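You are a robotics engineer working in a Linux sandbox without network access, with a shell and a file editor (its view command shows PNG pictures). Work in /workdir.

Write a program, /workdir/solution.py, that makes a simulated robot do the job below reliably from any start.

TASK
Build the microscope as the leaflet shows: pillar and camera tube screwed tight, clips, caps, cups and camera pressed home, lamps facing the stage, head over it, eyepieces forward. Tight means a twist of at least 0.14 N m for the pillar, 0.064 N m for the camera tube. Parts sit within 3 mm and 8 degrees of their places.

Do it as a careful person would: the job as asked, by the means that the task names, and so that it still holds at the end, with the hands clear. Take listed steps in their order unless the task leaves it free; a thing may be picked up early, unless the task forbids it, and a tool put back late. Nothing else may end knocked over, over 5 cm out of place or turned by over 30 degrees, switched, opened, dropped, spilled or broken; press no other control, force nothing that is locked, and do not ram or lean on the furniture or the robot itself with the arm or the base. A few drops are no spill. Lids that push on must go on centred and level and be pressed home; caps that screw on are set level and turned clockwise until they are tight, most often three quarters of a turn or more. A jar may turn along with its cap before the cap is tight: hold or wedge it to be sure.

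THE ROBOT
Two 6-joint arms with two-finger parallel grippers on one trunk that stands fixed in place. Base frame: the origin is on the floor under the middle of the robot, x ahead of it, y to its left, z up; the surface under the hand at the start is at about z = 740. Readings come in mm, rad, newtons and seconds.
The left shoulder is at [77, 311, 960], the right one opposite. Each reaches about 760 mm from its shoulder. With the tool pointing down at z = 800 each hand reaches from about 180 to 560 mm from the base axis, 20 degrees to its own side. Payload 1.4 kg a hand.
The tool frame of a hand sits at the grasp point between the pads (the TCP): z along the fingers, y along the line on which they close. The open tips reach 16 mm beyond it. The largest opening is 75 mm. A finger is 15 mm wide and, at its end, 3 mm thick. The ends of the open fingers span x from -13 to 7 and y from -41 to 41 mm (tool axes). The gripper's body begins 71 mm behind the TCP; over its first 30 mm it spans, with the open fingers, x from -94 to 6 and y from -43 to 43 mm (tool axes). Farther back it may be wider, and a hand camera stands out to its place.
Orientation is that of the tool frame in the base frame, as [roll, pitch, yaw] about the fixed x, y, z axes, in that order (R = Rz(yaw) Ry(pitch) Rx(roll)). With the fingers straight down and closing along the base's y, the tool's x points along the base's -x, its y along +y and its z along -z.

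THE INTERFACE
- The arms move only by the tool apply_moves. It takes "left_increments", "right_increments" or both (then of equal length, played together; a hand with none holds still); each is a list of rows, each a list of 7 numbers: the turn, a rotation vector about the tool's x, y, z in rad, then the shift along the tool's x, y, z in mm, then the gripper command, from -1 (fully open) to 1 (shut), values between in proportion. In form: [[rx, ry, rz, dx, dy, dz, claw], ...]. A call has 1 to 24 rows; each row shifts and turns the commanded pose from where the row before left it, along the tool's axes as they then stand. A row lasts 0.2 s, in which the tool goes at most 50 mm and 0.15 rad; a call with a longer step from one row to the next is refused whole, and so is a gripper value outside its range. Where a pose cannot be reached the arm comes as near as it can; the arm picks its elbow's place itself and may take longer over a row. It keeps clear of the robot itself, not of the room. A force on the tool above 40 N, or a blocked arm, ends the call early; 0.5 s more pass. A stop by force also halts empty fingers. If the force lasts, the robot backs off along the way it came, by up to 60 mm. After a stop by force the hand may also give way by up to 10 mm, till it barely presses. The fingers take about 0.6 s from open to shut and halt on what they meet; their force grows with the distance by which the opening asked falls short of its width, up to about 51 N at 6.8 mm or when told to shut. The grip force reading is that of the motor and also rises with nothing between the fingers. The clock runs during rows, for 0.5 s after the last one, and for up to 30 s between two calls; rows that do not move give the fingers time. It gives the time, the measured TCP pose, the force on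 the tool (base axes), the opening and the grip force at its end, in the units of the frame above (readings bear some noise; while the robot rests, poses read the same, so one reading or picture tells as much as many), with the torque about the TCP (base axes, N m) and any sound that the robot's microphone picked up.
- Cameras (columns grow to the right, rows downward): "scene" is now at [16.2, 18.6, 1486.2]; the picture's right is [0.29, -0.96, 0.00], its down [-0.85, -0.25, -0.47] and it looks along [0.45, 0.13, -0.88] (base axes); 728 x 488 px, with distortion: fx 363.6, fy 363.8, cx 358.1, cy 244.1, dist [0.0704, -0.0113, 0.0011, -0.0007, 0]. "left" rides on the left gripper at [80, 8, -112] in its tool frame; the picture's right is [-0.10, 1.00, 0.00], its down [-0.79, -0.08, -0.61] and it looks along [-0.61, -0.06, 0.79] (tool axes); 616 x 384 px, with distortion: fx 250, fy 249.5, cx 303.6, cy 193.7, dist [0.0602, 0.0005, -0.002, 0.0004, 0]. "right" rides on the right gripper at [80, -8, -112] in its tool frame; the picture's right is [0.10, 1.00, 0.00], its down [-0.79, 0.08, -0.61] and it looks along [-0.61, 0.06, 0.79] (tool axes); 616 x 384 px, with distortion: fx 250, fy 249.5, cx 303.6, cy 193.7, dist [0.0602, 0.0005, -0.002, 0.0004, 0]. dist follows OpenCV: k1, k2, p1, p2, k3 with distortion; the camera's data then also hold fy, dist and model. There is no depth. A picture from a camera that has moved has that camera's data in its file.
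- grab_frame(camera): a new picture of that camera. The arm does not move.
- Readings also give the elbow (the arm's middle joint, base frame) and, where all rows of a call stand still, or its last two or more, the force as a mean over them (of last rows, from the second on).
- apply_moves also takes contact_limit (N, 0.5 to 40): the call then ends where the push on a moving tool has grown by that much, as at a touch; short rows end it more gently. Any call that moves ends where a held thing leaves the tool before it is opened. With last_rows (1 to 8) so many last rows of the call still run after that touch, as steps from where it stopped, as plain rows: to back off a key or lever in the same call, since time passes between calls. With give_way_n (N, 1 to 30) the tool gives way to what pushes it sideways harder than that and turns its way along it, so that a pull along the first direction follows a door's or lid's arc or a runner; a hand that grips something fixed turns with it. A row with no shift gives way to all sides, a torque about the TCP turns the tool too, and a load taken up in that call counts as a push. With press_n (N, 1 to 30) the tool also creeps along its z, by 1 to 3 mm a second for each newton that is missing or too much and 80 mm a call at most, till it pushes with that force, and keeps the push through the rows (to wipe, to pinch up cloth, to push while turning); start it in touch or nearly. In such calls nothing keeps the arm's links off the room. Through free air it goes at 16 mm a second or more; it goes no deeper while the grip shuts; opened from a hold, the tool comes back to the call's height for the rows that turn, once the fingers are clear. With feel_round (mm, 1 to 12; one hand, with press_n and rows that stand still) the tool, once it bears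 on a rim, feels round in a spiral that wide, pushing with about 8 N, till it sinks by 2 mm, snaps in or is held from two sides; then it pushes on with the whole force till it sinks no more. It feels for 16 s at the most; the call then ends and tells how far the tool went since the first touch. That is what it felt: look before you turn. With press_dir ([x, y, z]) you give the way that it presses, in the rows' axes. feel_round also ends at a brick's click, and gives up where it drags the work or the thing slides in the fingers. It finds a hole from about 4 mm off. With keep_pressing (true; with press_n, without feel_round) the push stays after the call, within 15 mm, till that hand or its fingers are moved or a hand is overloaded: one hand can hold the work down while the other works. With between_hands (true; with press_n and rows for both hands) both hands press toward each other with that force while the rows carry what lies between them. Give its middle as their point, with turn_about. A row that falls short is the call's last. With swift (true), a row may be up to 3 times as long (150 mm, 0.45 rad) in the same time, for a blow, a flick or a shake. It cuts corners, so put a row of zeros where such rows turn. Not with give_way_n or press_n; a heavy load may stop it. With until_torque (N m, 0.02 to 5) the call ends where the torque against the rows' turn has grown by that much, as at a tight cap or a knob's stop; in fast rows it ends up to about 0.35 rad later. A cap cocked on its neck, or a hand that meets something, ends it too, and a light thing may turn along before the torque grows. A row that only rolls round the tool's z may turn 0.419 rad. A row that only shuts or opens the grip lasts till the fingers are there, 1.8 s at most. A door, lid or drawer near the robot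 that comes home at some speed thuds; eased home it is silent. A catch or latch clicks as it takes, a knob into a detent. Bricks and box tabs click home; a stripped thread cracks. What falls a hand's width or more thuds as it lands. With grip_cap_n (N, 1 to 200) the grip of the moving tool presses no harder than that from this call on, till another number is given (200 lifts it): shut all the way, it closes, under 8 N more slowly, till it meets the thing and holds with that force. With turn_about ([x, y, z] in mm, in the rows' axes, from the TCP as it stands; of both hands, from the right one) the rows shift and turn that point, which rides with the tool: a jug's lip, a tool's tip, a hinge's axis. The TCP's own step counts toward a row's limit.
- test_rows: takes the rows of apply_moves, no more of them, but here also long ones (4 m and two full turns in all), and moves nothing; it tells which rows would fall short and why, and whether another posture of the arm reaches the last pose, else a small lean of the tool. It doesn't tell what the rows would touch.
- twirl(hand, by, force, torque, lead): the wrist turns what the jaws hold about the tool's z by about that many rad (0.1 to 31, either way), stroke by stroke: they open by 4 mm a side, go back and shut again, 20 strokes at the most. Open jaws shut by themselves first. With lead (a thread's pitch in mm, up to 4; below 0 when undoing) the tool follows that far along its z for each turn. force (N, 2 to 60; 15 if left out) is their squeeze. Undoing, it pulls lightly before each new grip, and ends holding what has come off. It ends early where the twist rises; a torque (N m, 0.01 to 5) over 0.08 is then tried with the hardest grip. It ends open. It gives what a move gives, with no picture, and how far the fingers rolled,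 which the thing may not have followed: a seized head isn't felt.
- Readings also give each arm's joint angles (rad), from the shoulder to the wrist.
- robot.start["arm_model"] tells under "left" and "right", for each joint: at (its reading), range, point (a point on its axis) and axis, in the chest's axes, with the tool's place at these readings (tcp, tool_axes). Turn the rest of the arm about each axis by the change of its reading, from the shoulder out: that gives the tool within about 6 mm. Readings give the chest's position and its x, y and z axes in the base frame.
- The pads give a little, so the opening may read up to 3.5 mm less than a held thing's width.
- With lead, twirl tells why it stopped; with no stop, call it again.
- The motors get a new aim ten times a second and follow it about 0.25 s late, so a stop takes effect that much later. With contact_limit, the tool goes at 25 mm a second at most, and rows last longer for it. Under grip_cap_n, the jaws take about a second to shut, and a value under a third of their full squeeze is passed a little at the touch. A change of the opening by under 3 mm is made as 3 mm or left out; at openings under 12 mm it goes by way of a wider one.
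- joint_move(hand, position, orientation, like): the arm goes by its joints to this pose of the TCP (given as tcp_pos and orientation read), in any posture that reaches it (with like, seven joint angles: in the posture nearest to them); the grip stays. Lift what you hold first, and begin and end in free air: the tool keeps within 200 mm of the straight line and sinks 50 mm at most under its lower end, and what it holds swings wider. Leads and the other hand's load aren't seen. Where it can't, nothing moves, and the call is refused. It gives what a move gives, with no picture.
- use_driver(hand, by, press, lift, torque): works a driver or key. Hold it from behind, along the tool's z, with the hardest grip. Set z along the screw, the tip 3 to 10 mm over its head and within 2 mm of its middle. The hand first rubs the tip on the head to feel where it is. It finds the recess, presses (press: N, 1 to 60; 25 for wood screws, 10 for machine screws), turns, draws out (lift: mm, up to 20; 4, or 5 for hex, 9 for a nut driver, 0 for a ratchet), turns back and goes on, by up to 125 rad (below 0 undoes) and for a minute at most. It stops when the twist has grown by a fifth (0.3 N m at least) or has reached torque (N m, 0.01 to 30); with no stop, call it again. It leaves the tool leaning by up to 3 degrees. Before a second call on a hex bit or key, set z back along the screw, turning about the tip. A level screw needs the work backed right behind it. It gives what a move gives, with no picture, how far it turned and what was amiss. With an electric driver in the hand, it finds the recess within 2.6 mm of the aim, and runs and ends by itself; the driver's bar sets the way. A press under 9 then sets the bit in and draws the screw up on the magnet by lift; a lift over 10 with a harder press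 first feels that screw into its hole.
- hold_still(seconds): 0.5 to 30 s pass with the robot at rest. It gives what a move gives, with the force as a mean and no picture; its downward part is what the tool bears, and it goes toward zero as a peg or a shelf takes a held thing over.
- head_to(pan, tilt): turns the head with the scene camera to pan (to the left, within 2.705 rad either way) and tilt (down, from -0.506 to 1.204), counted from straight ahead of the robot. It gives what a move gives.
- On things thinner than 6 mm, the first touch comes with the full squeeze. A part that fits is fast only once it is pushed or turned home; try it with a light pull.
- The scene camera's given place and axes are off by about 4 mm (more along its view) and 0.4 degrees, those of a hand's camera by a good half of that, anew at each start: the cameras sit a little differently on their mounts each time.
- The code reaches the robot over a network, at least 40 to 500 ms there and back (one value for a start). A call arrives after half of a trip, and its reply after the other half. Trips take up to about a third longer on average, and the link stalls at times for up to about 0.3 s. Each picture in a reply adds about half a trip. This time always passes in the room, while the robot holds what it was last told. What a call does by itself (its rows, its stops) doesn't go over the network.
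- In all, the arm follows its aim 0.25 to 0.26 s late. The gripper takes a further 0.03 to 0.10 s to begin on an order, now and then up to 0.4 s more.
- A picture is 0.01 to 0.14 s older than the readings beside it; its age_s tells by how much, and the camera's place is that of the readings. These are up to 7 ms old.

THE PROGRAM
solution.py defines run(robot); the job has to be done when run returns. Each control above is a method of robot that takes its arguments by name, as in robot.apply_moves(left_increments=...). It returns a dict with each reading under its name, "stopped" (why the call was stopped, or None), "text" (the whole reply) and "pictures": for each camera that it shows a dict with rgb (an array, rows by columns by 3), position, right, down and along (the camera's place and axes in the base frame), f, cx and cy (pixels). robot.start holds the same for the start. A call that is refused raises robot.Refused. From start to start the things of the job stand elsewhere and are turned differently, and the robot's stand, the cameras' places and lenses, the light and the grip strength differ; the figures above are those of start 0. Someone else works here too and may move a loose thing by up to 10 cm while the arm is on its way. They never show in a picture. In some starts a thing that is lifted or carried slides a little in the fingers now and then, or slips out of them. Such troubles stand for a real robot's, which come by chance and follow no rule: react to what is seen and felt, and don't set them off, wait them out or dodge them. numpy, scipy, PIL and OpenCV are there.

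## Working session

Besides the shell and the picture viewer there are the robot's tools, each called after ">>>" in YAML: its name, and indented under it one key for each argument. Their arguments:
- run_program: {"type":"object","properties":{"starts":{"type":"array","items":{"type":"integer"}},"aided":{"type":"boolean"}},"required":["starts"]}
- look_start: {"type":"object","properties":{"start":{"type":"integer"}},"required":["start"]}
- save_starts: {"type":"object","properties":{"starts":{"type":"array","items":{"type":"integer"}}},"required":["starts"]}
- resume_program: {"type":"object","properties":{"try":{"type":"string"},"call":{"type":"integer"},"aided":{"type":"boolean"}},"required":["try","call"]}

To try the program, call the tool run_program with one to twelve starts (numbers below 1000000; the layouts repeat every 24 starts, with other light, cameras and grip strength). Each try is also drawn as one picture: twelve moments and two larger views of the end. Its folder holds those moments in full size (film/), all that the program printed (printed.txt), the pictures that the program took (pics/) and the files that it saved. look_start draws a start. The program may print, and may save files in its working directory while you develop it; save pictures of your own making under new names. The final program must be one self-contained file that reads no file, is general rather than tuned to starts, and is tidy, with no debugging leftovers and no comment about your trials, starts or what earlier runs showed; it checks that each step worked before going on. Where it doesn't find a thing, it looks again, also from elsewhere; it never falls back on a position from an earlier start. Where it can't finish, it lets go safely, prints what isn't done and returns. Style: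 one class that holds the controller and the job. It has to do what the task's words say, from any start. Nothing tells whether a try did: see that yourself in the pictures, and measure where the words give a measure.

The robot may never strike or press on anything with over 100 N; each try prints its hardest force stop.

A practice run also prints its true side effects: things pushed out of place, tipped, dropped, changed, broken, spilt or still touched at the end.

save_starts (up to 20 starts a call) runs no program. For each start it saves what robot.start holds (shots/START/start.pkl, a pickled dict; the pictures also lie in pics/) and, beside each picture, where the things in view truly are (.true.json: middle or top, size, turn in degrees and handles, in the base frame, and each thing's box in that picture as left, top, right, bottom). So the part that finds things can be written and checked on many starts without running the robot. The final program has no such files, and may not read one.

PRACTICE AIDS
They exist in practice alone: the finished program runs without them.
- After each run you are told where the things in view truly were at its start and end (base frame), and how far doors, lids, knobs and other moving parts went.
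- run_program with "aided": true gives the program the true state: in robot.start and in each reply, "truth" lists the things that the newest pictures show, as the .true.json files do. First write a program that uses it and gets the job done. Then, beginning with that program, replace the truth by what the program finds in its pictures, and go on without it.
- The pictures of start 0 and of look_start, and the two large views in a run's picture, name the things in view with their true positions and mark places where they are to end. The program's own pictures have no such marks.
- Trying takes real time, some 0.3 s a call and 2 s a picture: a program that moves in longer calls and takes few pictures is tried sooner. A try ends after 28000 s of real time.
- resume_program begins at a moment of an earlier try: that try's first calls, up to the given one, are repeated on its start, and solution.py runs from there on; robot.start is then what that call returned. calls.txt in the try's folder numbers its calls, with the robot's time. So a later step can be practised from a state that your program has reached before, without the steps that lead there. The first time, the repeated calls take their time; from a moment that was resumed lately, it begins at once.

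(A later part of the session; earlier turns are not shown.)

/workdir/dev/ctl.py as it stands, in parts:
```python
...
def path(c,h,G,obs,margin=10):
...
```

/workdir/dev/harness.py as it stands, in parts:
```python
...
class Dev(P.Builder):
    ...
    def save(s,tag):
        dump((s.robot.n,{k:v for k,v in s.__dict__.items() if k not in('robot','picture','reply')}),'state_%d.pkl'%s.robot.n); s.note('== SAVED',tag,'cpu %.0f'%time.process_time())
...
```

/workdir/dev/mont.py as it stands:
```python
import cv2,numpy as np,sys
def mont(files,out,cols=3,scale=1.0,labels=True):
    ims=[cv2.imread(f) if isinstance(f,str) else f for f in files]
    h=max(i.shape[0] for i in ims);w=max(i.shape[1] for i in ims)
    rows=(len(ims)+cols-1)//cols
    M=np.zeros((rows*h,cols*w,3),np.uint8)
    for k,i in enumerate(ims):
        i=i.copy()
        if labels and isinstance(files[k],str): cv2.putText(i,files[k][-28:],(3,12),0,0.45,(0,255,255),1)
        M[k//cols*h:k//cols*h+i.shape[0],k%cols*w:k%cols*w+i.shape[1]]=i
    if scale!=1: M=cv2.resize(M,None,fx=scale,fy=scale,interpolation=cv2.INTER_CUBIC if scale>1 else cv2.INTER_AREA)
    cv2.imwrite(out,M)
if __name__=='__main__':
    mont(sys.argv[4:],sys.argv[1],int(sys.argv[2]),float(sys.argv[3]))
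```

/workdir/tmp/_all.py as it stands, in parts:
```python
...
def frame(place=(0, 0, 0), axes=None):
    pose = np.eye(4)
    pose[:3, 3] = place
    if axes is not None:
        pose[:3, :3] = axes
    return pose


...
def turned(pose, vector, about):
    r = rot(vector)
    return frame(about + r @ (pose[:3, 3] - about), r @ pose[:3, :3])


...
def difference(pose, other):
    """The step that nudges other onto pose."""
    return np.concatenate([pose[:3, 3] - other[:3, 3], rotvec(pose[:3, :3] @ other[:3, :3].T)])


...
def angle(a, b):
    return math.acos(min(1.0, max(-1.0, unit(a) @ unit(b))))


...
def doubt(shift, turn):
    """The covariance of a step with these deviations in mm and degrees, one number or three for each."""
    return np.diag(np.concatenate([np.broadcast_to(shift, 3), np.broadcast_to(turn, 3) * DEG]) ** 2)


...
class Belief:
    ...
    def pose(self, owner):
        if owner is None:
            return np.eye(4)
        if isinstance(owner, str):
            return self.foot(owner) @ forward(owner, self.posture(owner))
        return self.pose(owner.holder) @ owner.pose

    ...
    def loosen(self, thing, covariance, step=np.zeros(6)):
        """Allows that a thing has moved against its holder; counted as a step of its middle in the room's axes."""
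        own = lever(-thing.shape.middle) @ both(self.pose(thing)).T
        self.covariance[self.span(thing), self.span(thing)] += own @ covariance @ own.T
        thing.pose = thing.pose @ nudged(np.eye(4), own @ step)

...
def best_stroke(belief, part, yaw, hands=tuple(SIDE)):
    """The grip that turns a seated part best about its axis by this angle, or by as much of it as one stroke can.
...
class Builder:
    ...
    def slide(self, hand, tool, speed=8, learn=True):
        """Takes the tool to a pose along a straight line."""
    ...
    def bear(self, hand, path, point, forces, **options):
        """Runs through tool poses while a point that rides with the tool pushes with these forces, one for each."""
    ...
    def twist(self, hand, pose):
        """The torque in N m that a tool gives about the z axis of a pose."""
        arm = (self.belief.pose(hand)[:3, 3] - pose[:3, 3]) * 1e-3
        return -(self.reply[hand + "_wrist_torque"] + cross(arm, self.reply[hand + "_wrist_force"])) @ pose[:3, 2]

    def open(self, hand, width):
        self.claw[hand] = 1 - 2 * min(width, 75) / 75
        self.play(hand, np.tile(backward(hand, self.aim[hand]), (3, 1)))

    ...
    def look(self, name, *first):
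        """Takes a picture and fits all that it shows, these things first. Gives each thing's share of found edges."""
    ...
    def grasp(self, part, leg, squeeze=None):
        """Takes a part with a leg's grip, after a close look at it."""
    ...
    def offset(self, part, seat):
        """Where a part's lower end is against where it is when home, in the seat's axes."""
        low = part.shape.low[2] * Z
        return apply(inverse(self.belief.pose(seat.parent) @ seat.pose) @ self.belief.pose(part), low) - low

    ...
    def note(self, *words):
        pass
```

```bash
cd /workdir; cat src/k_*.py src/l_*.py
```

```text
# ---------------------------------------------------------------- the controller and the job

STIFFNESS = np.array([80, 78, 80, 20, 10, 10.0])
FRICTION = np.array([4.3, 4.3, 4.3, 5.5, 6, 6.5]) * 1e-3
PECKS = [np.zeros(2)] + [r * np.array([math.cos(a), math.sin(a)]) for r, count in ((1.4, 6), (2.7, 11))
                         for a in np.arange(count) * 2 * math.pi / count * (1 + 4 * (count == 11))]
SQUEEZE = {"filter": 12, "plate": 15, "cap": 30, "cup": 7, "eyepiece": 30, "sleeve": 25, "tube": 30}


class Trouble(Exception):
    """A step has not worked."""


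class Builder:
    """Builds the microscope."""

    def __init__(self, robot):
        self.robot, self.belief = robot, Belief()
        self.aim = {hand: tool_pose(robot.start, hand) for hand in SIDE}
        self.claw = {hand: -1.0 for hand in SIDE}
        self.sag = {hand: np.zeros(6) for hand in SIDE}
        self.drag = {hand: np.ones(6) for hand in SIDE}
        self.steps = leaflet_steps()
        self.take(robot.start)

    # ------------------------------------------------------------ moving the arms

    def take(self, reply):
        self.reply = reply
        for hand in SIDE:
            self.belief.take_reading(hand, joint_angles(reply, hand), reply[hand + "_width"])

    def play(self, hand, aims, **options):
        """Commands one posture after another, counted as the joints read."""
        rows, last = [], self.aim[hand]
        for aim in forward(hand, aims):
            step = difference(aim, last)
            count = int(max(np.linalg.norm(step[:3]) / 48, np.linalg.norm(step[3:]) / 0.14)) + 1
            rows += [nudged(last, step * (i + 1) / count) for i in range(count)]
            last = aim
        for first in range(0, len(rows), 24):
            poses = [self.aim[hand]] + rows[first:first + 24]
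            steps = [inverse(a) @ b for a, b in zip(poses, poses[1:])]
            increments = [[*rotvec(step).tolist(), *step[:3, 3].tolist(), self.claw[hand]] for step in steps]
            self.take(self.robot.apply_moves(**{hand + "_increments": increments}, **options))
            self.aim[hand] = poses[-1]
            if self.reply["stopped"] or "commanded pose" in self.reply["text"]:
                self.aim[hand], self.belief.push[hand] = tool_pose(self.reply, hand), np.zeros(6)
                raise Trouble(f"the {hand} arm stopped: {self.reply['stopped'] or 'out of reach'}")

    def lead(self, hand, read):
        """By how much the command has to lead an arm's joints for its weight and its load."""
        return self.sag[hand] + (burden(hand, read) - burden(hand, read, self.belief.load(hand))) / STIFFNESS

    def friction(self, hand, read):
        """By how much friction holds an arm's joints back from their command."""
        return self.drag[hand] * (FRICTION + 0.08 * np.abs(self.belief.torques(hand, read)) / STIFFNESS)

    def follow(self, hand, path, speed=36, learn=True):
        """Eases the joints through these readings, with the command ahead by what friction will hold back."""
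        start, friction = self.belief.read[hand], self.friction(hand, path[-1])
        path = np.vstack([start, path])
        path = np.vstack([start] + [np.linspace(a, b, 2 + int(np.abs(b - a).max() / 0.1))[1:] for a, b in zip(path, path[1:])])
        tools = forward(hand, path)
        steps = np.array([difference(b, a) for a, b in zip(tools, tools[1:])])
        far = np.maximum(np.linalg.norm(steps[:, :3], axis=1), 330 * np.linalg.norm(steps[:, 3:], axis=1)) + 1e-6
        rows = far.sum() / speed
        count = math.ceil(min(rows + 5, 4 + 6 * rows))
        tick = np.arange(count) + 1.0
        pace = np.minimum(1, np.minimum(tick / 3, ((count + 1 - tick) / 5) ** 1.6))
        marks, along = np.cumsum(pace) / pace.sum() * far.sum(), np.append(0, np.cumsum(far))
        wanted = np.column_stack([np.interp(marks, along, joint) for joint in path.T])
        lead, end_lead = self.lead(hand, start), self.lead(hand, path[-1])
        lag = backward(hand, self.aim[hand]) - start - lead - self.belief.push[hand] / STIFFNESS
        way, aims = np.clip(lag / friction, -1, 1), []
        for i, (before, row) in enumerate(zip(np.vstack([start, wanted]), wanted)):
            coming = wanted[min(i + 2, count - 1)] - before
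            way = np.where(np.abs(coming) > 0.0015, np.clip(way + np.sign(coming), -1, 1), way)
            aims.append(row + lead + (end_lead - lead) * marks[i] / marks[-1] + friction * way)
        self.belief.push[hand] = np.zeros(6)
        self.play(hand, np.array(aims))
        if learn:
            miss = np.clip(path[-1] - self.belief.read[hand], -0.012, 0.012) * (np.abs(wanted[-1] - wanted[count // 2]) > 0.008)
            self.sag[hand] = self.sag[hand] + 0.45 * miss
            self.drag[hand] = np.clip(self.drag[hand] + 0.15 * miss * way / friction, 0.4, 2)

    def reading(self, hand, tool):
        """What an arm's joints read when its tool truly has this pose."""
        joints = backward(hand, inverse(self.belief.foot(hand)) @ tool)
        return joints - self.belief.bend(hand, joints - self.belief.bend(hand, joints))

    def load(self, hand):
        part = self.belief.held(hand)
        return part and (part.shape, part.pose)

    def travel(self, hand, posture):
        """Goes to a posture by a way that is free."""
        belief = self.belief
        route = Space(belief, hand).route(belief.posture(hand), posture, belief.width[hand], self.load(hand))
        if route is None:
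            raise Trouble(f"the {hand} arm finds no free way")
        self.follow(hand, [joints - belief.bend(hand, joints) for joints in route], 36 if belief.held(hand) is None else 28)

    def go(self, hand, tool):
        self.travel(hand, Space(self.belief, hand).postures(tool))

    def slide(self, hand, tool, speed=8, learn=True):
        """Takes the tool to a pose along a straight line."""
        start = self.belief.pose(hand)
        step = difference(tool, start)
        shares = np.linspace(0, 1, 2 + int(np.linalg.norm(step[:3]) / 15))[1:]
        path = np.array([self.reading(hand, nudged(start, share * step)) for share in shares])
        if slack(path).min() < -0.02:
            raise Trouble(f"the {hand} arm cannot reach")
        self.follow(hand, path, speed, learn)

    def settle(self, hand, tool, point=None, loose=None, tolerance=0.8):
        """Brings a point that rides with the tool to where it is at this pose, less exactly along the loose direction.

        The last millimetres are left to the wrist, and to the joints that friction lets go on the way they went."""
        point = tool[:3, 3] if point is None else point
        weigh = np.eye(6) * [1, 1, 1, 55, 55, 55]
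        if loose is not None:
            weigh[:3, :3] -= 0.8 * np.outer(loose, loose)
        for _ in range(7 if loose is None else 12):
            read, friction = self.belief.read[hand], self.friction(hand, self.belief.read[hand])
            moves = weigh @ both(self.belief.foot(hand)) @ lever(point - tool[:3, 3]) @ jacobian(hand, self.belief.posture(hand))
            miss = weigh @ lever(point - tool[:3, 3]) @ difference(tool, self.belief.pose(hand))
            if np.linalg.norm(miss[:3]) < tolerance and np.linalg.norm(miss[3:]) < 1.1 * tolerance:
                break
            aim = backward(hand, self.aim[hand])
            if np.abs((aim - read - self.lead(hand, read)) / friction).max() > 4:
                break
            way = np.clip((aim - read - self.lead(hand, read)) / friction, -1, 1)
            jump = np.linalg.norm(moves, axis=0) * friction * 0.2
            choices = []
            for free in (np.array([*arm, 1, 1, 1], bool) for arm in np.ndindex(2, 2, 2)):
                turn = np.zeros(6)
                turn[free] = np.linalg.lstsq(moves[:, free], miss, rcond=None)[0]
                risk = (jump * free * np.where(turn * way > 0, 0.7, 1.5))
                choices.append((np.sum((moves @ turn - miss) ** 2) + risk @ risk, turn))
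            turn = min(choices, key=lambda choice: choice[0])[1]
            turn *= np.abs(turn) * np.linalg.norm(moves, axis=0) > 0.25
            back = np.sign(turn) * friction * np.maximum(0.7 - way * np.sign(turn), 0)
            self.play(hand, np.array([aim + back + share * turn for share in (0.3, 0.7, 1, 1)]))
        return (lever(point - tool[:3, 3]) @ difference(tool, self.belief.pose(hand)))

    def fall(self, hand, point):
        """The step of a point that rides with the tool when the shoulder alone lowers it by a radian."""
        return self.belief.foot(hand)[:3, :3] @ jacobian(hand, self.belief.posture(hand), apply(inverse(self.belief.foot(hand)), point))[:3, 1]

    def dip(self, hand, point, axis, depth):
        """Moves a point that rides with the tool against an axis by the shoulder alone, which makes for a sure path.

        Friction holds the other joints. If the point meets something, it bears on it with a few newtons."""
        read, aim = self.belief.read[hand], backward(hand, self.aim[hand])
        inside, rest, way = apply(inverse(self.belief.pose(hand)), point), read + self.lead(hand, read), np.sign(depth)
        end = rest[1] + way * self.friction(hand, read)[1] - depth / (self.fall(hand, point) @ axis)
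        aims = np.tile((aim + rest) / 2, (4, 1))
        for extra in (0, 0.005, 0.010, 0.016):
            aims[:, 1] = np.linspace(backward(hand, self.aim[hand])[1], end + way * extra, 5)[1:]
            self.play(hand, aims)
            if way * ((point - apply(self.belief.pose(hand), inside)) @ axis - depth) > -0.6:
                break

    def bear(self, hand, path, point, forces, **options):
        """Runs through tool poses while a point that rides with the tool pushes with these forces, one for each."""
        belief = self.belief
        inside, aims, last, way = apply(inverse(belief.pose(hand)), point), [], belief.read[hand], np.zeros(6)
        belief.push[hand] = np.zeros(6)
        for tool, force in zip(path, np.broadcast_to(forces, (len(path), 3))):
            read = self.reading(hand, tool)
            push = jacobian(hand, read, apply(forward(hand, read), inside))[:3].T @ force * 1e-3
            way = np.where(np.abs(read - last) > 0.002, np.sign(read - last), way) * bool(aims)
            way[1] = way[1] or 0.8 * np.clip(push[1] / 0.5, -1, 1)
            give = 1 / STIFFNESS + belief.errors[belief.span(hand, FLEX)]
            aims.append(read + self.lead(hand, read) + push * give + way * self.friction(hand, read))
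            last = read
        belief.push[hand] = push
        self.play(hand, np.array(aims), **options)

    def stir(self, hand, tool, point, axis, force, reach, done=lambda: False):
        """Pushes a point against an axis and drives it round in growing circles, till done or till they reach so far."""
        inside, across = apply(inverse(self.belief.pose(hand)), point), unit(cross(axis, [1, 0.3, 0]))
        circle = np.array([rot(a * axis) @ across for a in np.arange(1, 11) * math.pi / 5])
        side, middle = 0.3 * force, point
        while side < 1.6 * force + 2 and not done():
            now = apply(self.belief.pose(hand), inside)
            there = shifted(tool, (now - apply(tool, inside)) @ axis * axis)
            self.bear(hand, [there] * 10, now, side * circle - force * axis)
            gone = np.linalg.norm(cross(apply(self.belief.pose(hand), inside) - middle, axis))
            self.note("stir", side, apply(self.belief.pose(hand), inside) - middle, np.array(self.reply[hand + "_wrist_force"]))
            if gone > reach:
                break
            side += 0.5 if gone < 0.4 else 0.25

    def twist(self, hand, pose):
        """The torque in N m that a tool gives about the z axis of a pose."""
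        arm = (self.belief.pose(hand)[:3, 3] - pose[:3, 3]) * 1e-3
        return -(self.reply[hand + "_wrist_torque"] + cross(arm, self.reply[hand + "_wrist_force"])) @ pose[:3, 2]

    def open(self, hand, width):
        self.claw[hand] = 1 - 2 * min(width, 75) / 75
        self.play(hand, np.tile(backward(hand, self.aim[hand]), (3, 1)))

    def shut(self, hand, force):
        self.claw[hand] = 1.0
        self.play(hand, np.tile(backward(hand, self.aim[hand]), (3, 1)), grip_cap_n=force)
        return self.belief.width[hand]

    def park(self, hand):
        if np.abs(self.belief.read[hand] - PARK).max() > 0.2:
            self.travel(hand, PARK)

    # ------------------------------------------------------------ looking

    def look(self, name, *first):
        """Takes a picture and fits all that it shows, these things first. Gives each thing's share of found edges."""
        belief = self.belief
        self.picture = picture = Picture(self.robot.grab_frame(camera=name)["pictures"][name])
        for finger in (0, 1) if name in SIDE and not belief.held(name) else ():
            belief.observe(name, picture, finger)
        order = sorted(belief.things, key=lambda thing: (thing.kind != "base", "tray" in thing.kind, -thing.shape.radius))
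        order = [thing for thing in order if thing.kind != "leaflet" and thing not in first]
        for part in first:
            if part.holder in SIDE:
                self.check_grip(name, picture, part)
        return {thing: belief.observe(name, picture, thing) for thing in [*first, *order]}

    def check_grip(self, name, picture, part):
        """Follows a held part if the picture shows that it has slid or turned between the pads."""
        belief = self.belief
        belief.loosen(part, belief.in_grip(part, (0.2, 0.05, 0.2), 0.25))
        still = belief.observe(name, picture, part, extra=np.zeros((6, 6)))
        for scale in (1, 3) if still else ():
            wide = belief.in_grip(part, (2 * scale, 0.2, 2 * scale), (0.5, 4 * scale + 4 * (part.shape.radius < 45), 0.5))
            share, step = belief.observe(name, picture, part, extra=wide) or (0, None)
            if share > max(still[0] + 0.05 + 0.025 * scale, 0.45):
                self.note("SLID", still[0], share, step)
                belief.loosen(part, wide / scale, step)
                break


    def vantage(self, hand, targets, distance, rises=(35, 90), avoid=()):
        """Brings a hand's camera to where it sees some points from about this far, across the lines of sight to avoid.

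        Gives its line of sight, or None if there is no such place."""
        belief, count, targets = self.belief, 6000, np.reshape(targets, (-1, 3))
        space, random = Space(belief, hand), np.random.default_rng(len(avoid))
        far, rise = distance * random.uniform(0.8, 1.9, count), random.uniform(*rises, count) * DEG
        sight = spin(2, random.uniform(-math.pi, math.pi, count)) @ spin(1, math.pi / 2 + rise)
        axes = sight @ spin(2, random.uniform(-math.pi, math.pi, count)) @ spin(1, random.uniform(5, 25, count) * DEG)
        eyes = targets.mean(0) - far[:, None] * sight[..., 2]
        postures = space.postures(frames(eyes - axes @ [80, 0, -112], axes))
        merit = -np.abs(np.log(far / distance)) * 3 - 0.15 * np.linalg.norm(postures - belief.posture(hand), axis=1)
        if len(avoid):
            merit -= 2.5 * ((sight[..., 2] @ np.transpose(avoid)) ** 2).max(1)
        order = np.argsort(-merit)
        order = order[space.slack(postures[order]) > 0.12]
        if len(order):
            order = order[np.minimum(*space.clearance(postures[order], belief.width[hand], self.load(hand))) > 22]
        scene = [solid for solid in belief.scene(OTHER[hand]) if solid[0].distance(apply(inverse(solid[1]), targets)).min() > 3]
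        for i in order[:60]:
            merit[i] -= 4 * np.mean(cast(scene, frame(eyes[i]), unit(targets - eyes[i]))[0] < np.linalg.norm(targets - eyes[i], axis=1) - 8)
        for i in sorted(order[:60], key=lambda i: -merit[i])[:5]:
            if space.route(belief.posture(hand), postures[i], belief.width[hand], self.load(hand)):
                self.travel(hand, postures[i])
                return sight[i, :, 2]
        return None
```

```bash
cd /workdir; cat src/m_*.py; cat dev/harness.py dev/sol_mech.py dev/cfg.py dev/show.py
```

```text
    # ------------------------------------------------------------ taking and leaving parts

    def grasp(self, part, leg, squeeze=None):
        """Takes a part with a leg's grip, after a close look at it."""
        belief, hand = self.belief, leg.hand
        self.park(OTHER[hand])
        self.open(hand, leg.width + leg.start.spare)
        self.go(hand, belief.pose(part) @ leg.take @ frame(-35 * Z))
        self.note("look far", self.look(hand, part)[part])
        self.slide(hand, belief.pose(part) @ leg.take @ frame(-14 * Z))
        self.note("look near", self.look(hand, part)[part])
        if self.stale:
            self.stale = False
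            self.slide(hand, belief.pose(hand) @ frame(-35 * Z))
            raise Trouble("something has moved")
        tool = belief.pose(part) @ leg.take
        self.settle(hand, tool @ frame(-5 * Z), tolerance=2)
        miss = self.settle(hand, tool, tolerance=0.8 if part.shape.radius < 32 else 1.3)
        self.note("grasp miss", miss)
        if np.linalg.norm(miss[:3]) > 3.5:
            self.slide(hand, belief.pose(hand) @ frame(-35 * Z), learn=False)
            raise Trouble(f"something is in the way at the {part.kind}")
        width = self.shut(hand, squeeze or SQUEEZE.get(part.kind, 50))
        self.note("width", width, leg.width)
        if not -4.5 < width - leg.width < 3:
            raise Trouble(f"the {part.kind} is not in the grip")

    def hold(self, part, leg):
        """From now on a part rides with the hand whose fingers have shut on it and lined it up."""
        belief, hand = self.belief, leg.hand
        belief.hand_over(part, hand)
        part.pose = turned(part.pose, swing(part.pose[:3, :3] @ leg.grip[:3, 1], Y), apply(part.pose, leg.point))
        part.pose = shifted(part.pose, -apply(part.pose, leg.point)[1] * Y)
        part.pinched = leg.point
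        belief.loosen(part, belief.in_grip(part, (0.6, 20, 0.6), (20, 2, 20)))
        slopes = both(belief.pose(hand)).T @ belief.between(part, hand, apply(belief.pose(part), leg.point))
        belief.constrain(slopes[[1, 3, 5]], np.zeros(3), np.array([0.3, 0.012, 0.012]))
        if part.kind in ("clip", "lamp"):
            spin_ = lever(belief.pose(part)[:3, :3] @ (part.shape.middle - leg.point))[:, 3:] @ belief.pose(part)[:3, 2]
            belief.loosen(part, np.outer(spin_, spin_) * (2 * DEG) ** 2)

    def let_go(self, part, leg, holder):
        """Opens the fingers and draws them back."""
        belief, hand = self.belief, leg.hand
        belief.hand_over(part, holder)
        self.open(hand, leg.width + leg.end.spare)
        self.slide(hand, belief.pose(hand) @ frame(-35 * Z), learn=False)

    def set_down(self, part, leg):
        belief, hand = self.belief, leg.hand
        self.go(hand, shifted(leg.goal, 22 * Z) @ inverse(part.pose))
        self.note("look held", self.look(hand, part)[part])
        self.slide(hand, shifted(leg.goal, 4 * Z) @ inverse(part.pose))
        self.settle(hand, shifted(leg.goal, 4 * Z) @ inverse(part.pose), tolerance=1.5)
        self.slide(hand, shifted(leg.goal, -1.5 * Z) @ inverse(part.pose), 3, False)
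        self.note("down", difference(belief.pose(part), leg.goal))
        self.let_go(part, leg, None)
        belief.pin(part, leg.goal, np.zeros((6, 6)))
        belief.loosen(part, doubt((3, 3, 0.4), (1.5, 1.5, 5)))
        self.note("look left", self.look(hand, part)[part])

    def offset(self, part, seat):
        """Where a part's lower end is against where it is when home, in the seat's axes."""
        low = part.shape.low[2] * Z
        return apply(inverse(self.belief.pose(seat.parent) @ seat.pose) @ self.belief.pose(part), low) - low

    def home(self, seat):
        return self.belief.pose(seat.parent) @ seat.pose

    def tip(self, part):
        return apply(self.belief.pose(part), part.shape.low[2] * Z)

    def tool_for(self, part, seat, offset, yaw=None):
        """The tool's pose that puts a held part square to its seat, by this offset in the seat's axes from home."""
        yaw = self.yaw(part, seat, 1) if yaw is None else yaw
        return self.home(seat) @ frame(offset, spin(2, yaw)) @ inverse(part.pose)

    def watch(self, part, seat, eyes):
        shares = [self.look(eye, seat.parent, part) for eye in eyes]
        slopes = self.belief.between(part, seat.parent, self.tip(part))[:3]
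        self.note("watch", [(s[part], s[seat.parent]) for s in shares], self.offset(part, seat), "sd", np.sqrt(np.diag(slopes @ self.belief.covariance @ slopes.T)))

    def poise(self, part, seat, spot, yaw):
        """Holds a part where a dip of the shoulder takes it to this spot at its seat's mouth."""
        hand, home = part.holder, self.home(seat)
        fall = self.fall(hand, self.tip(part))
        offset = np.append(spot, seat.entry) + 3.2 * (fall @ home[:3, :3]) / (fall @ home[:3, 2])
        miss = self.settle(hand, self.tool_for(part, seat, offset, yaw), apply(home, offset + part.shape.low[2] * Z), unit(fall), 0.55)
        self.note("poised", spot, miss)

    def push(self, part, seat, forces):
        """Pushes a held part toward its seat with one force after another."""
        tool = self.tool_for(part, seat, self.offset(part, seat) * Z)
        self.bear(part.holder, [tool] * len(forces), self.tip(part), -np.outer(forces, self.home(seat)[:3, 2]))
        self.note("push", forces[-1], self.offset(part, seat), np.array(self.reply[part.holder + "_wrist_force"]))

    def insert(self, part, leg, seat):
        belief, hand, axis = self.belief, leg.hand, self.home(seat)[:3, 2]
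        yaw = rotvec(inverse(self.home(seat)) @ leg.goal)[2]
        self.go(hand, self.tool_for(part, seat, (seat.entry + 14) * Z, yaw))
        eyes, mouth = [hand], apply(self.home(seat), (part.shape.low[2] + seat.entry) * Z)
        self.watch(part, seat, eyes)
        sight = unit(mouth - apply(belief.pose(hand), [80, 0, -112]))
        targets = [mouth + up * axis + 6 * side for up in (1, 8, 16) for side in (X, Y, -X, -Y)]
        if self.vantage(OTHER[hand], targets, 170, (15, 50), [sight, axis]) is not None:
            eyes.insert(0, OTHER[hand])
        self.slide(hand, self.tool_for(part, seat, (seat.entry + 7) * Z, yaw), 4, False)
        self.watch(part, seat, eyes)
        self.note("in hand", difference(inverse(part.pose), leg.grip))
        for spot in PECKS:
            self.poise(part, seat, spot, yaw)
            self.dip(hand, self.tip(part), axis, self.offset(part, seat)[2] - max(seat.entry - 2.8, seat.drop, seat.entry - 1.2 - 9 * (not seat.drop)))
            self.note("dipped", seat.entry, self.offset(part, seat))
            if seat.drop:
                return eyes
            self.push(part, seat, [1, 2, 3, 3])
            if self.offset(part, seat)[2] < seat.entry - 1.6:
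                break
            self.push(part, seat, [1, 0])
            self.dip(hand, self.tip(part), axis, -3)
        else:
            raise Trouble("not in")
        self.watch(part, seat, eyes)
        self.park(OTHER[hand])
        if seat.entry > 12:
            path = [self.tool_for(part, seat, h * Z) for h in np.linspace(self.offset(part, seat)[2], 1, 2 + int(seat.entry / 5))]
            self.bear(hand, path, self.tip(part), -2 * axis)
            self.note("slid", self.offset(part, seat))
        before = 3
        for force in ((6, 9, 12, 15, 18, 21, 24, 27, 30) if seat.fit == "press" else (5, 5)):
            self.push(part, seat, np.linspace(before, force, 4)[1:])
            before = force
            if self.sound():
                break
        self.push(part, seat, np.linspace(before, 0, 5)[1:])
        self.watch(part, seat, [hand])
        return [hand]

    def rub(self, part, seat):
        """Rubs a disc with the fingertips till it lies in its recess."""
        belief = self.belief
        top = apply(belief.pose(seat.parent) @ seat.pose, part.shape.high[2] * Z)
        axes = spin(2, np.arange(24) * 2 * STEP)[:, None] @ spin(1, math.pi + np.arange(-4, 5) * STEP)
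        tools, best = frames(top - axes @ [2.2, 0, 16.2], axes).reshape(-1, 4, 4), (np.inf,)
        for hand in SIDE:
            space = Space(belief, hand, [part])
            postures = space.postures(tools + frame(4 * Z) - np.eye(4))
            room = space.clearance(postures, 0)[1]
            costs = np.where((space.slack(postures) > 0.08) & (room > 0), 0.12 / np.abs(space.slack(postures)) + 3 / (np.abs(room) + 1.5)
                             + 6 * (1 + tools[:, 2, 2]) + 0.2 * np.linalg.norm(postures - belief.posture(hand), axis=1), np.inf)
            best = min(best, (costs.min(), hand, costs.argmin()))
        _, hand, i = best
        self.park(OTHER[hand])
        self.open(hand, 16)
        self.go(hand, shifted(tools[i], 20 * Z))
        self.slide(hand, shifted(tools[i], 6 * Z))
        self.slide(hand, shifted(tools[i], -1 * Z), 2, False)
        self.bear(hand, [tools[i]] * 3, top, -2.5 * Z)
        point = apply(belief.pose(hand), [2.2, 0, 16.2])
        self.note("rub", point - top, np.degrees(angle(tools[i][:3, 2], -Z)))
        self.stir(hand, belief.pose(hand), point, Z, 2.5, 3)
        self.note("rubbed", apply(belief.pose(hand), [2.2, 0, 16.2]) - top)
        self.bear(hand, [belief.pose(hand)] * 2, top, np.zeros(3))
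        self.slide(hand, shifted(belief.pose(hand), 30 * Z), learn=False)
        belief.loosen(part, doubt(1.5, 3))
        self.note("look rubbed", self.look(hand, part)[part], self.offset(part, seat), angle(part.pose[:3, 2], seat.pose[:3, 2]) / DEG)

    def roll(self, hand, pivot, yaw, force=0.0, **options):
        """Takes a tool round the z axis of a pose, pushing against that axis."""
        tool, axis = self.belief.pose(hand), pivot[:3, 2]
        shares = np.linspace(0, 1, math.ceil(abs(yaw) / 0.09) + 2)
        path = [turned(tool, share * yaw * axis, pivot[:3, 3]) for share in shares]
        self.bear(hand, path, pivot[:3, 3], -force * axis, **options)

    def fit(self, seat, part):
        belief = self.belief
        while True:
            cost, legs = plan(belief, part, seat)
            self.note("plan", part.kind, cost, [(leg.hand, np.degrees(angle((leg.goal @ leg.grip)[:3, 2], -Z))) for leg in legs])
            if not legs:
                raise Trouble("no plan")
            leg = legs[0]
            self.grasp(part, leg)
            self.hold(part, leg)
            self.slide(leg.hand, shifted(belief.pose(leg.hand), leg.start.out))
            self.note("look lifted", self.look(leg.hand, part)[part])
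            if leg.end.seated:
                break
            self.set_down(part, leg)
        eyes = self.insert(part, leg, seat)
        self.let_go(part, leg, seat.parent)
        belief.pin(part, about_z(seat.pose, self.yaw(part, seat, 1)), np.zeros((6, 6)))
        belief.loosen(part, doubt((1, 1, 2), (2, 2, 3)))
        self.watch(part, seat, eyes)
        self.note("tilt", angle(part.pose[:3, 2], seat.pose[:3, 2]) / DEG, "yaw", self.yaw(part, seat) / DEG)
        self.park(OTHER[leg.hand])
        if seat.drop and self.offset(part, seat)[2] > 1.0:
            self.rub(part, seat)
        self.fix(part, seat)

    def yaw(self, part, seat, folds=None):
        """By how much a part is turned from the way it has to face in its seat."""
        axes, folds = (inverse(self.home(seat)) @ self.belief.pose(part))[:3, :3], folds or (4 if part.kind == "camera" else 1)
        return wrap(folds * math.atan2(axes[1, 0] - axes[0, 1], axes[0, 0] + axes[1, 1])) / folds

    def fix(self, part, seat):
        """Notes that a part is home."""
        swivels = part.kind in SWIVELS
        self.belief.pin(part, about_z(seat.pose, self.yaw(part, seat) * swivels), doubt(0.3, (0.3, 0.3, 2 * swivels)))
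        seat.part, part.seat = part, seat

    def note(self, *words):
        pass


import sys,os,glob,json,pickle,time,importlib.util,traceback
os.environ['OMP_NUM_THREADS']=os.environ['OPENBLAS_NUM_THREADS']='1'
import numpy as np, cv2
cv2.setNumThreads(1)
def load():
    src=''.join(open(f).read() for f in sorted(glob.glob('/workdir/src/[a-z]_*.py')))
    open('prog.py','w').write(src); spec=importlib.util.spec_from_file_location('prog',os.path.abspath('prog.py')); m=importlib.util.module_from_spec(spec); sys.modules['prog']=m; spec.loader.exec_module(m); return m
sys.path.insert(0,'/workdir/dev'); P=load(); np.set_printoptions(precision=1,suppress=True,linewidth=220)
class Tap:
    def __init__(s,robot): s.r=robot; s.n=0; s.start=robot.start; s.Refused=robot.Refused; s.sounds=[]; s.truth=None
    def __getattr__(s,k):
        f=getattr(s.r,k)
        def g(**kw):
            s.n+=1; r=f(**kw)
            for l in r['text'].split('\n'):
                if any(w in l.lower() for w in('sound','click','thud','crack','hear')): s.sounds.append(l); LOG.write('   SOUND %d %s\n'%(s.n,l))
            if r.get('truth'): s.truth=r['truth']
            if r.get('stopped'): LOG.write('   STOP %d %s\n'%(s.n,r['stopped']))
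            return r
        return g
LOG=open('log.txt','w',buffering=1); JL=open('joints.txt','w',buffering=1); os.makedirs('seen',exist_ok=True)
def fmt(w):
    if isinstance(w,np.ndarray) and w.shape==(6,): return '[%.1f %.1f %.1f|%.1f %.1f %.1f]'%(*w[:3],*np.degrees(w[3:]))
    if isinstance(w,(float,np.floating)): return '%.2f'%w
    if isinstance(w,(list,tuple)): return '('+' '.join(map(fmt,w))+')'
    return str(w)
SH={id(v):k for k,v in P.SHAPES.items()}
def dump(obj,f):
    p=pickle.Pickler(open(f,'wb')); p.persistent_id=lambda o:SH.get(id(o)) if isinstance(o,P.Shape) else None; p.dump(obj)
def undump(f):
    u=pickle.Unpickler(open(f,'rb')); u.persistent_load=lambda k:P.SHAPES[k]; return u.load()
class Dev(P.Builder):
    def note(s,*w): LOG.write('%d '%s.robot.n+' '.join(map(fmt,w))+s.err+'\n'); s.err=''
    err=''; stale=False
    def sound(s): x=s.robot.sounds[:]; s.robot.sounds.clear(); return x or ''
    def look(s,name,*a,**k):
        s.robot.truth=None; r=super().look(name,*a,**k)
        if s.robot.truth: s.moved()
        if a and s.robot.truth: s.against(a[-1],name)
        dump((name,s.picture.rgb,s.picture.lens,s.picture.distortion,s.picture.read,s.belief),'seen/%d.pkl'%s.robot.n); return r
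    def moved(s):
        import lib; B=s.belief; T=s.robot.truth; T=T['things'] if isinstance(T,dict) else T; mid=lambda t:P.apply(B.pose(t),t.shape.middle)
        for x in T:
            k=lib.NAMES.get(x['name']); ts=[t for t in B.things if t.kind==k]
            if k is None or any(np.linalg.norm(mid(t)-x['centre'])<16 for t in ts): continue
            ts=[t for t in ts if t.holder is None and np.linalg.norm(mid(t)-x['centre'])<125]; p=lib.true_things(0,[x])[0][1]
            if ts: B.pin(ts[0],p,P.doubt(3,3)); s.note('MOVED',k); s.stale=True
            elif k=='cup' and sum(t.kind==k for t in B.things)<2: B.add(k,p,P.doubt((3,3,0.5),1)); s.note('NEW',k)
    def against(s,t,name):
        import lib; B=s.belief; T=s.robot.truth; T=T['things'] if isinstance(T,dict) else T
        def err(t):
            m=P.apply(B.pose(t),t.shape.middle); c=[x for x in T if lib.NAMES.get(x['name'])==t.kind]
            if not c: return None
            x=min(c,key=lambda x:np.linalg.norm(m-x['centre'])); return m-x['centre'],x
        e,b=err(t),err(t.seat.parent if t.seat else B.things[0])
        if e: s.err=' ~%s tilt %.0f/%s'%((e[0]-(b[0] if b else 0)).round(1),P.angle(B.pose(t)[:3,2],P.Z)/P.DEG,e[1]['tilt'])
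    def play(s,hand,aims,**k):
        try: super().play(hand,aims,**k)
        finally:
            r=s.belief.read[hand]; JL.write('%d %s lag %s fr %s tcp %s w %.1f\n'%(s.robot.n,hand[0],((P.backward(hand,s.aim[hand])-r-s.lead(hand,r))*1e3).round(),(s.friction(hand,r)*1e3).round(),s.belief.pose(hand)[:3,3],s.belief.width[hand]))
    def save(s,tag):
        dump((s.robot.n,{k:v for k,v in s.__dict__.items() if k not in('robot','picture','reply')}),'state_%d.pkl'%s.robot.n); s.note('== SAVED',tag,'cpu %.0f'%time.process_time())
    def restore(s,f):
        s.robot.n,d=undump(f); s.__dict__.update(d); s.take(s.robot.start)
    def from_truth(s):
        import lib
        S=int(os.getcwd().split('start')[-1].split('_')[0])%24; B=s.belief
        for h in P.SIDE: s.follow(h,[P.PARK])
        pic=P.Picture(s.robot.grab_frame(camera='scene')['pictures']['scene']); B.mat=lib.mat_of(pic,pic.read)
        for k,p,ex in lib.true_things(S):
            B.add(k,p,P.doubt((3,3,0.05),(0.02,0.02,1)) if k=='base' else P.doubt((3,3,0.5),(0.3,0.3,2)) if 'tray' in k else P.doubt((3,3,0.7),(1,1,4)) if ex else P.doubt((4,4,4),(10,10,8)))
        for xy in CUPS.get(S,()): B.add('cup',P.resting('cup',P.Z,np.array(xy,float)),P.doubt((5,5,0.5),(1,1,1)))
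        B.add('leaflet',lib.leaflet_of(pic,pic.read,B.mat)[0],P.doubt(1,1)); s.look('scene')
        base=B.things[0].pose[:3,3]; lo,hi=B.mat
        for h in P.SIDE:
            far=hi[1]-170 if h=='left' else lo[1]+170; done=[]
            for t in (base,[lo[0]+120,far,740],[lo[0]+330,far,740],base):
                q=s.vantage(h,np.array(t,float),280,(45,90),done)
                if q is not None: done.append(q); s.look(h)
            s.park(h)
        s.save('survey')
CUPS={1:[(434,-375),(224,-151)],0:[(426,-227)],17:[(357,-320)]}
exec(open('/workdir/dev/harness.py').read())
def run(robot):
    b=Dev(Tap(robot)); cfg={}; exec(open('/workdir/dev/cfg.py').read(),cfg)
    if cfg.get('STATE'): b.restore(glob.glob('/workdir/runs/'+cfg['STATE'])[0])
    else: b.from_truth()
    B=b.belief
    try:
        if 'before' in cfg: cfg['before'](b,P,np)
        for group in b.steps[:cfg.get('UPTO',13)]:
            for i,seat in enumerate(group):
                if seat.part: continue
                ps=[t for t in B.things if t.kind==seat.on]; seat.parent=ps[i%len(ps)]
                for k in range(3):
                    try: b.fit(seat,[t for t in B.things if t.kind==seat.kind and not t.seat][0]); break
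                    except P.Trouble as e:
                        if k==2 or any(B.held(h) for h in P.SIDE): raise
                        b.note('TROUBLE',e)
                b.save(seat.kind)
        if 'after' in cfg: cfg['after'](b,P,np)
    except Exception: LOG.write(traceback.format_exc())
UPTO=5; STATE='019_start0/state_155.pkl'
"show.py RUN call[:kind] ... -> tmp/m.png (crops round the kind, or whole)"
import sys,os,glob,pickle,importlib.util
from lib import *
import lib; sys.modules['prog']=lib
def undump(f):
    u=pickle.Unpickler(open(f,'rb')); u.persistent_load=lambda k:SHAPES[k]; return u.load()
def seen(run,n):
    name,rgb,K,D,read,B=undump(f'{run}/seen/{n}.pkl'); p=Picture(dict(rgb=rgb,f=K[0,0],fy=K[1,1],cx=K[0,2],cy=K[1,2],dist=D,position=read[:3,3],right=read[:3,0],down=read[:3,1],along=read[:3,2])); return name,p,B
def rundir(a): return sorted(glob.glob('/workdir/runs/*'))[-1] if a=='-' else glob.glob('/workdir/runs/*'+a)[-1]
if __name__=='__main__':
    run=rundir(sys.argv[1]); ims=[]; S=int(os.environ.get('S',330))
    for a in sys.argv[2:]:
        n,_,k=a.partition(':'); name,p,B=seen(run,n); C=B.camera(name,p)[0]; sc=B.scene(); raw=k.endswith('!'); k=k.rstrip('!'); z=1
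        if '*' in k: k,z=k.split('*'); z=float(z)
        if k:
            ts=[t for t in B.things if t.kind==k]; c=apply(B.pose(name),np.zeros(3)) if name in SIDE else C[:3,3]; t=min(ts,key=lambda t:np.linalg.norm(B.pose(t)[:3,3]-c))
            m=apply(inverse(C)@B.pose(t),t.shape.middle); u=p.project(m); r=z*(t.shape.radius+14)*p.lens[0,0]/m[2]; box=(u[0]-r,u[1]-r,u[0]+r,u[1]+r)
            im=overlay(p,C,sc,[] if raw else range(len(B.things)),zoom=S/2/r,box=box,flip=name!='scene')
        else: im=overlay(p,C,sc,[] if raw else range(len(B.things)),zoom=1,flip=name!='scene')
        cv2.putText(im,n,(3,14),0,0.5,(0,255,255),1); ims.append(im)
    mont(ims,'/workdir/tmp/m.png',min(len(ims),int(os.environ.get('C',4))))
```

View /workdir/start0/pics/000_scene.png

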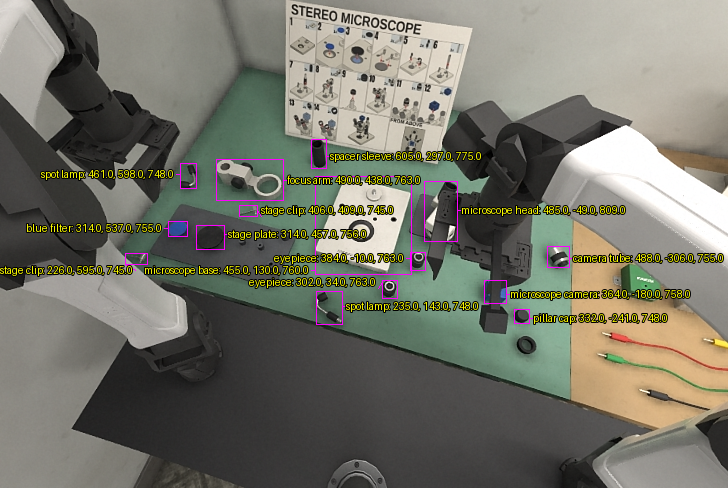

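```bash
cd /workdir; cat dev/lib.py; ls runs | tail -20; ls runs/021_start0; cat runs/021_start0/log.txt | cut -c1-150 | tail -50
```

```text
import glob,pickle,json,sys,time
_src=''.join(open(f).read() for f in sorted(glob.glob('/workdir/src/[a-z]_*.py')))
open('/workdir/tmp/_all.py','w').write(_src)
exec(compile(_src,'/workdir/tmp/_all.py','exec'))
np.set_printoptions(precision=2,suppress=True,linewidth=200)
from mont import mont
def overlay(pic,camera,scene,idx=None,zoom=3,box=None,flip=True,size=None,alledges=False):
    pts=[]
    for i in (range(len(scene)) if idx is None else idx):
        if alledges:
            sh,po=scene[i]; seen=inverse(camera)@po; p,_,ex=sh.outline(inverse(seen)[:3,3]); p=apply(seen,p[ex]); p=p[p[:,2]>15]
            if len(p):
                far=np.linalg.norm(p,axis=1); p=p[cast(scene,camera,p/far[:,None])[0]>far-1.2]; pts+=[(u,(0,255,255)) for u in pic.project(p)]
            continue
        e=Edges(pic,camera,scene,i)
        if e.count:
            e.measure(3)
            t,w=e.match(np.zeros(e.count),0.9)
            pts+=[(u,(0,255,0) if k>0.5*w0 else (0,0,255)) for u,k,w0 in zip(e.pixels,w,e.weight)]
    if box=='auto':
        P=np.array([u for u,_ in pts]) if pts else np.array([[0,0],[615,383.]]); c=(P.min(0)+P.max(0))/2; r=(P.max(0)-P.min(0)).max()/2+12
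        box=(c[0]-r,c[1]-r,c[0]+r,c[1]+r); zoom=(size or 400)/(2*r)
    if box is None: box=(0,0,pic.width,pic.height)
    W,H=int(round((box[2]-box[0])*zoom)),int(round((box[3]-box[1])*zoom))
    M=np.array([[-zoom,0,zoom*box[2]],[0,-zoom,zoom*box[3]]],float) if flip else np.array([[zoom,0,-zoom*box[0]],[0,zoom,-zoom*box[1]]],float)
    im=cv2.warpAffine(pic.rgb[...,::-1],M,(W,H),flags=cv2.INTER_CUBIC); im=(255*(im/255.)**0.75).astype(np.uint8)
    for u,c in pts:
        v=M[:,:2]@u+M[:,2]; cv2.circle(im,(int(v[0]*16),int(v[1]*16)),18,c,-1,cv2.LINE_AA,4)
    return im
def truth_pose(t,shape):
    R=rot([0,0,t['yaw']*DEG]); return frame(np.array(t['centre'])-R@shape.middle,R)
def alltruth(s):
    seen={}
    for c in ['scene','left','right']:
        for t in json.load(open(f'/workdir/shots/{s}/pics/000_{c}.true.json'))['things']: seen[(t['name'],tuple(t['centre']))]=t
    return list(seen.values())

NAMES={'microscope base':'base','blue filter':'filter','stage plate':'plate','spot lamp':'lamp','spacer sleeve':'sleeve','focus arm':'arm','microscope head':'head','eyepiece':'eyepiece','stage clip':'clip','pillar':'pillar','pillar cap':'cap','camera tube':'tube','microscope camera':'camera','eye cup':'cup'}
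def true_things(s,T=None):
    "kind, pose, exact"
    out=[]
    for t in T or alltruth(s%24):
        k=NAMES.get(t['name'])
        if k is None: continue
        R=spin(2,t['yaw']*DEG); exact=t['tilt'] in (0,90)
        if t['tilt']>45:
            R=R@{'clip':spin(2,math.pi/2)@spin(1,-math.pi/2),'lamp':spin(2,math.pi/2)@spin(1,math.pi/2),'head':spin(0,t['tilt']*DEG) if t['tilt']<80 else spin(1,math.pi/2)}.get(k,spin(1,math.pi/2))
        out.append((k,frame(np.array(t['centre'])-R@SHAPES[k].middle,R),exact))
        if k in('plate','pillar') and T is None: out.append(('wide tray' if k=='plate' else 'small tray',frame([*t['centre'][:2],740],spin(2,t['yaw']*DEG)),True))
    return out
def feed(B,r):
    for h in SIDE: B.take_reading(h,joint_angles(r,h),r[h+'_width'])
def surveys(): return {int(f.split('start')[1]):f for f in sorted(glob.glob('/workdir/runs/01[012]_start*'))}

def mat_of(pic,C):
    c=pic.smooth; green=(c[...,1]>1.2*c[...,0])&(c[...,1]>1.06*c[...,2]); n,lab,stt,_=cv2.connectedComponentsWithStats(green.astype(np.uint8)); k=1+stt[1:,4].argmax()
    px=np.argwhere(lab==k)[:,::-1]; R=pic.rays(px)@C[:3,:3].T; W=C[:3,3]+R*((740-C[2,3])/R[:,2:]); return np.percentile(W[:,:2],[0.2,99.8],axis=0)
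def true_belief(s):
    B=Belief(); pic=Picture([e for e in pickle.load(open(surveys()[s]+'/log.pkl','rb')) if 'pic' in e][0]['pic']); m=mat_of(pic,pic.read)
    for h in SIDE: B.take_reading(h,PARK.copy(),75)
    for k,p,ex in true_things(s): B.add(k,p,doubt(1,1))
    b=[t for t in B.things if t.kind=='base'][0]
    back=min((745,795,845,893,942,991,1040),key=lambda v:abs(v-m[1,0])); left=min((438,488,538,588,638,688),key=lambda v:abs(v-m[1,1]))
    B.mat=np.array([[back-700,left-978],[back,left]],float); B.add('leaflet',leaflet_of(pic,pic.read,B.mat)[0],doubt(1,1))
    return B
def leaflet_of(pic,C,mat):
    c=pic.smooth; green=((c[...,1]>1.2*c[...,0])&(c[...,1]>1.06*c[...,2])).astype(np.float32); white=(c.min(2)>1.0*np.median(c[green>0][:,1])).astype(np.float32)*(1-green)
    L=rot(38*DEG*Y); ys=np.linspace(-210,210,22); zs=np.linspace(10,120,6)
    def rim(d): return np.array([(0,y,d) for y in ys]+[(0,w*(218-d),z) for z in zs for w in(1,-1)])@L.T
    g=np.mgrid[mat[1,0]-290:mat[1,0]-160:4,mat[:,1].mean()-200:mat[:,1].mean()+200:6,-9:9.1:1.5].reshape(3,-1).T
    P=inverse(C)@frames(np.c_[g[:,:2],np.full(len(g),TABLE)],spin(2,g[:,2]*DEG))
    sc=sum((pic.sample(pic.project(spread(P,rim(d))),white)+pic.sample(pic.project(spread(P,rim(-d))),green)).mean(1) for d in (4,9))
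    return C@P[sc.argmax()],sc.max()/4
012_start12
012_start14
012_start15
012_start16
012_start17
012_start18
012_start19
012_start20
012_start21
012_start22
012_start23
013_start1
014_start0
015_start1
016_start1
017_start1
018_start1
019_start0
020_start0
021_start0
__pycache__
calls.txt
film
film.png
joints.txt
log.txt
pics
printed.txt
prog.py
seen
solution.py
state_288.pkl
state_383.pkl
state_432.pkl
state_478.pkl
state_522.pkl
429 watch ((0.79 0.76)) [ 0.02 -0.23 -1.12] sd [0.43 0.46 0.39] ~[-1.1  0.1 -1.2] tilt 0/0
432 watch ((0.80 0.77)) [ 1.24 -0.85 -0.37] sd [0.52 0.79 0.99] ~[-0.3 -0.8 -1.2] tilt 4/3
432 tilt 3.53 yaw -44.56
432 == SAVED lamp cpu 29
432 plan lamp 5.77 ((left 59.99))
435 look far 0.66 ~[-1.9 -0.1 -0.1] tilt 89/90
437 look near 0.72 ~[-1.9 -0.2 -0.2] tilt 89/90
438 grasp miss [-0.2 -2.3 -6.0|0.0 -0.3 0.1]
439 TROUBLE something is in the way at the lamp
439 plan lamp 5.77 ((left 59.99))
442 look far 0.72 ~[-1.9 -0.2 -0.2] tilt 89/90
444 look near 0.75 ~[-1.9 -0.2 -0.3] tilt 89/90
448 grasp miss [1.0 2.0 -1.8|1.1 -0.0 0.1]
449 width 13.70 14.60
451 look lifted 0.72 ~[-1.7  0.2 -3.2] tilt 91/94
454 watch ((0.77 0.83)) [ 4.5  -1.29 22.55] sd [0.81 0.31 0.27] ~[ 3.3 -1.  -0.6] tilt 2/3
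458 watch ((0.28 0.85) (0.81 0.82)) [ 1.45  0.92 19.95] sd [0.76 0.3  0.27] ~[ 4.1 -0.7 -0.2] tilt 0/1
458 in hand [-3.1 0.0 -3.2|0.2 -3.9 -0.7]
464 poised [0. 0.] [-0.4 0.3 -0.5|-0.2 -0.2 -0.3]
467 dipped 11 [-0.38  1.37  8.53]
468 push 3 [-1.5   1.42  7.45] [0.9 0.  2.8]
470 watch ((0.55 0.84) (0.81 0.80)) [-1.02  0.93  7.01] sd [0.53 0.28 0.26] ~[ 1.7 -1.  -0.1] tilt 1/1
472 push 5.00 [1.68 2.07 5.18] [ 3.3 -1.3  0.4]
473 push 5.00 [0.76 1.49 3.21] [ 3.8 -1.1  2.1]
474 push 0.00 [1.17 1.32 1.98] [ 1.8  0.6 -0.9]
475 watch ((0.78 None)) [0.12 0.81 1.93] sd [0.59 0.33 0.31] ~[ 0.8 -1.5 -1.1] tilt 0/1
478 watch ((0.79 0.79)) [ 0.46 -0.37 -0.47] sd [1.52 0.54 0.38] ~[-0.4  0.  -1.4] tilt 4/4
478 tilt 3.96 yaw 128.85
478 == SAVED lamp cpu 33
478 plan pillar 0.98 ((left 67.49))
481 look far 0.07 ~[-0.2 -1.4 -0.1] tilt 0/0
483 look near 0.74 ~[-0.1 -1.4 -0. ] tilt 0/0
489 grasp miss [-1.2 0.3 -0.1|0.1 -0.1 -0.1]
490 width 21.20 22.00
492 look lifted 0.78 ~[ 1.5 -1.6  2.2] tilt 0/0
494 watch ((0.68 None)) [-0.89  1.24 32.42] sd [1.4  0.53 0.88] ~[2.7 1.  0.9] tilt 0/1
499 watch ((0.68 0.84) (0.66 None)) [-2.11 -2.4  16.41] sd [0.66 0.45 0.46] ~[ 0.2  0.5 -0.1] tilt 1/0
499 in hand [0.0 2.5 0.5|-0.4 -0.6 0.0]
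507 poised [0. 0.] [0.8 -0.2 2.3|0.4 0.3 0.3]
509 dipped 13 [-1.3  -0.36  9.13]
510 push 3 [-0.16  0.81  8.18] [-1.2  0.6  2.8]
512 watch ((0.67 0.83) (0.67 None)) [-0.22  0.62  8.38] sd [0.63 0.45 0.44] ~[ 0.5  0.1 -0.1] tilt 0/0
515 slid [-0.28  3.02  8.27]
516 push 5.00 [0.07 2.5  8.34] [-4.6  1.4  4.4]
517 push 5.00 [0.3  2.97 8.77] [-3.9  0.6  4.8]
518 push 0.00 [0.04 2.18 7.94] [-1.8  0.  -0.4]
519 watch ((0.72 None)) [-0.15  2.76  8.19] sd [0.76 0.43 0.49] ~[ 1.7 -0.1 -0.3] tilt 1/0
522 watch ((0.63 None)) [-0.62  2.44  2.77] sd [2.15 0.52 0.81] ~[ 1.4  0.3 -5.8] tilt 1/0
522 tilt 0.83 yaw -0.05
522 == SAVED pillar cpu 36
```

```bash
cd /workdir
cp -r src bak/src_1940
cat > dev/cfg.py <<'EOF'
UPTO=5; STATE='021_start0/state_522.pkl'
def after(b,P,np):
    B=b.belief; seat=b.steps[4][0]; part=seat.part
    B.pin(part,seat.pose@P.frame(8*P.Z),P.doubt((0.4,0.4,1),(0.5,0.5,0)))
    for k in range(8):
        leg,yaw=P.best_stroke(B,part,-200*P.DEG); hand=leg.hand
        b.note('stroke',hand,yaw/P.DEG,P.angle((B.pose(part)@leg.take)[:3,2],-P.Z)/P.DEG,leg.point)
        b.grasp(part,leg,15)
        piv=B.pose(part)@P.frame(leg.point); t0=B.pose(hand); n=int(abs(yaw)/0.5)+1
        for i in range(n):
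            tool=t0; path=[P.turned(tool,s*yaw*P.Z,piv[:3,3]) for s in np.linspace(i/n,(i+1)/n,7)]
            b.bear(hand,path,piv[:3,3],-2*P.Z)
            b.note('turn',P.difference(B.pose(hand),path[-1]),'twist %.3f'%b.twist(hand,piv),np.array(b.reply[hand+'_wrist_force']),np.array(b.reply[hand+'_wrist_torque'])*100,b.reply[hand+'_grasp_force'])
        b.bear(hand,[B.pose(hand)]*2,piv[:3,3],0*P.Z)
        b.open(hand,leg.width+10); b.slide(hand,B.pose(hand)@P.frame(-35*P.Z),learn=False)
        B.loosen(part,P.doubt((0.1,0.1,1.5),0.2)); b.look(hand,part); b.note('height',b.offset(part,seat),[x['centre'] for x in b.robot.truth if x['name']=='pillar'] if b.robot.truth else '')
        b.save('stroke')
EOF
cat dev/sol_mech.py | head -3; cmp dev/sol_mech.py solution.py
```

```text
exec(open('/workdir/dev/harness.py').read())
def run(robot):
    b=Dev(Tap(robot)); cfg={}; exec(open('/workdir/dev/cfg.py').read(),cfg)
```

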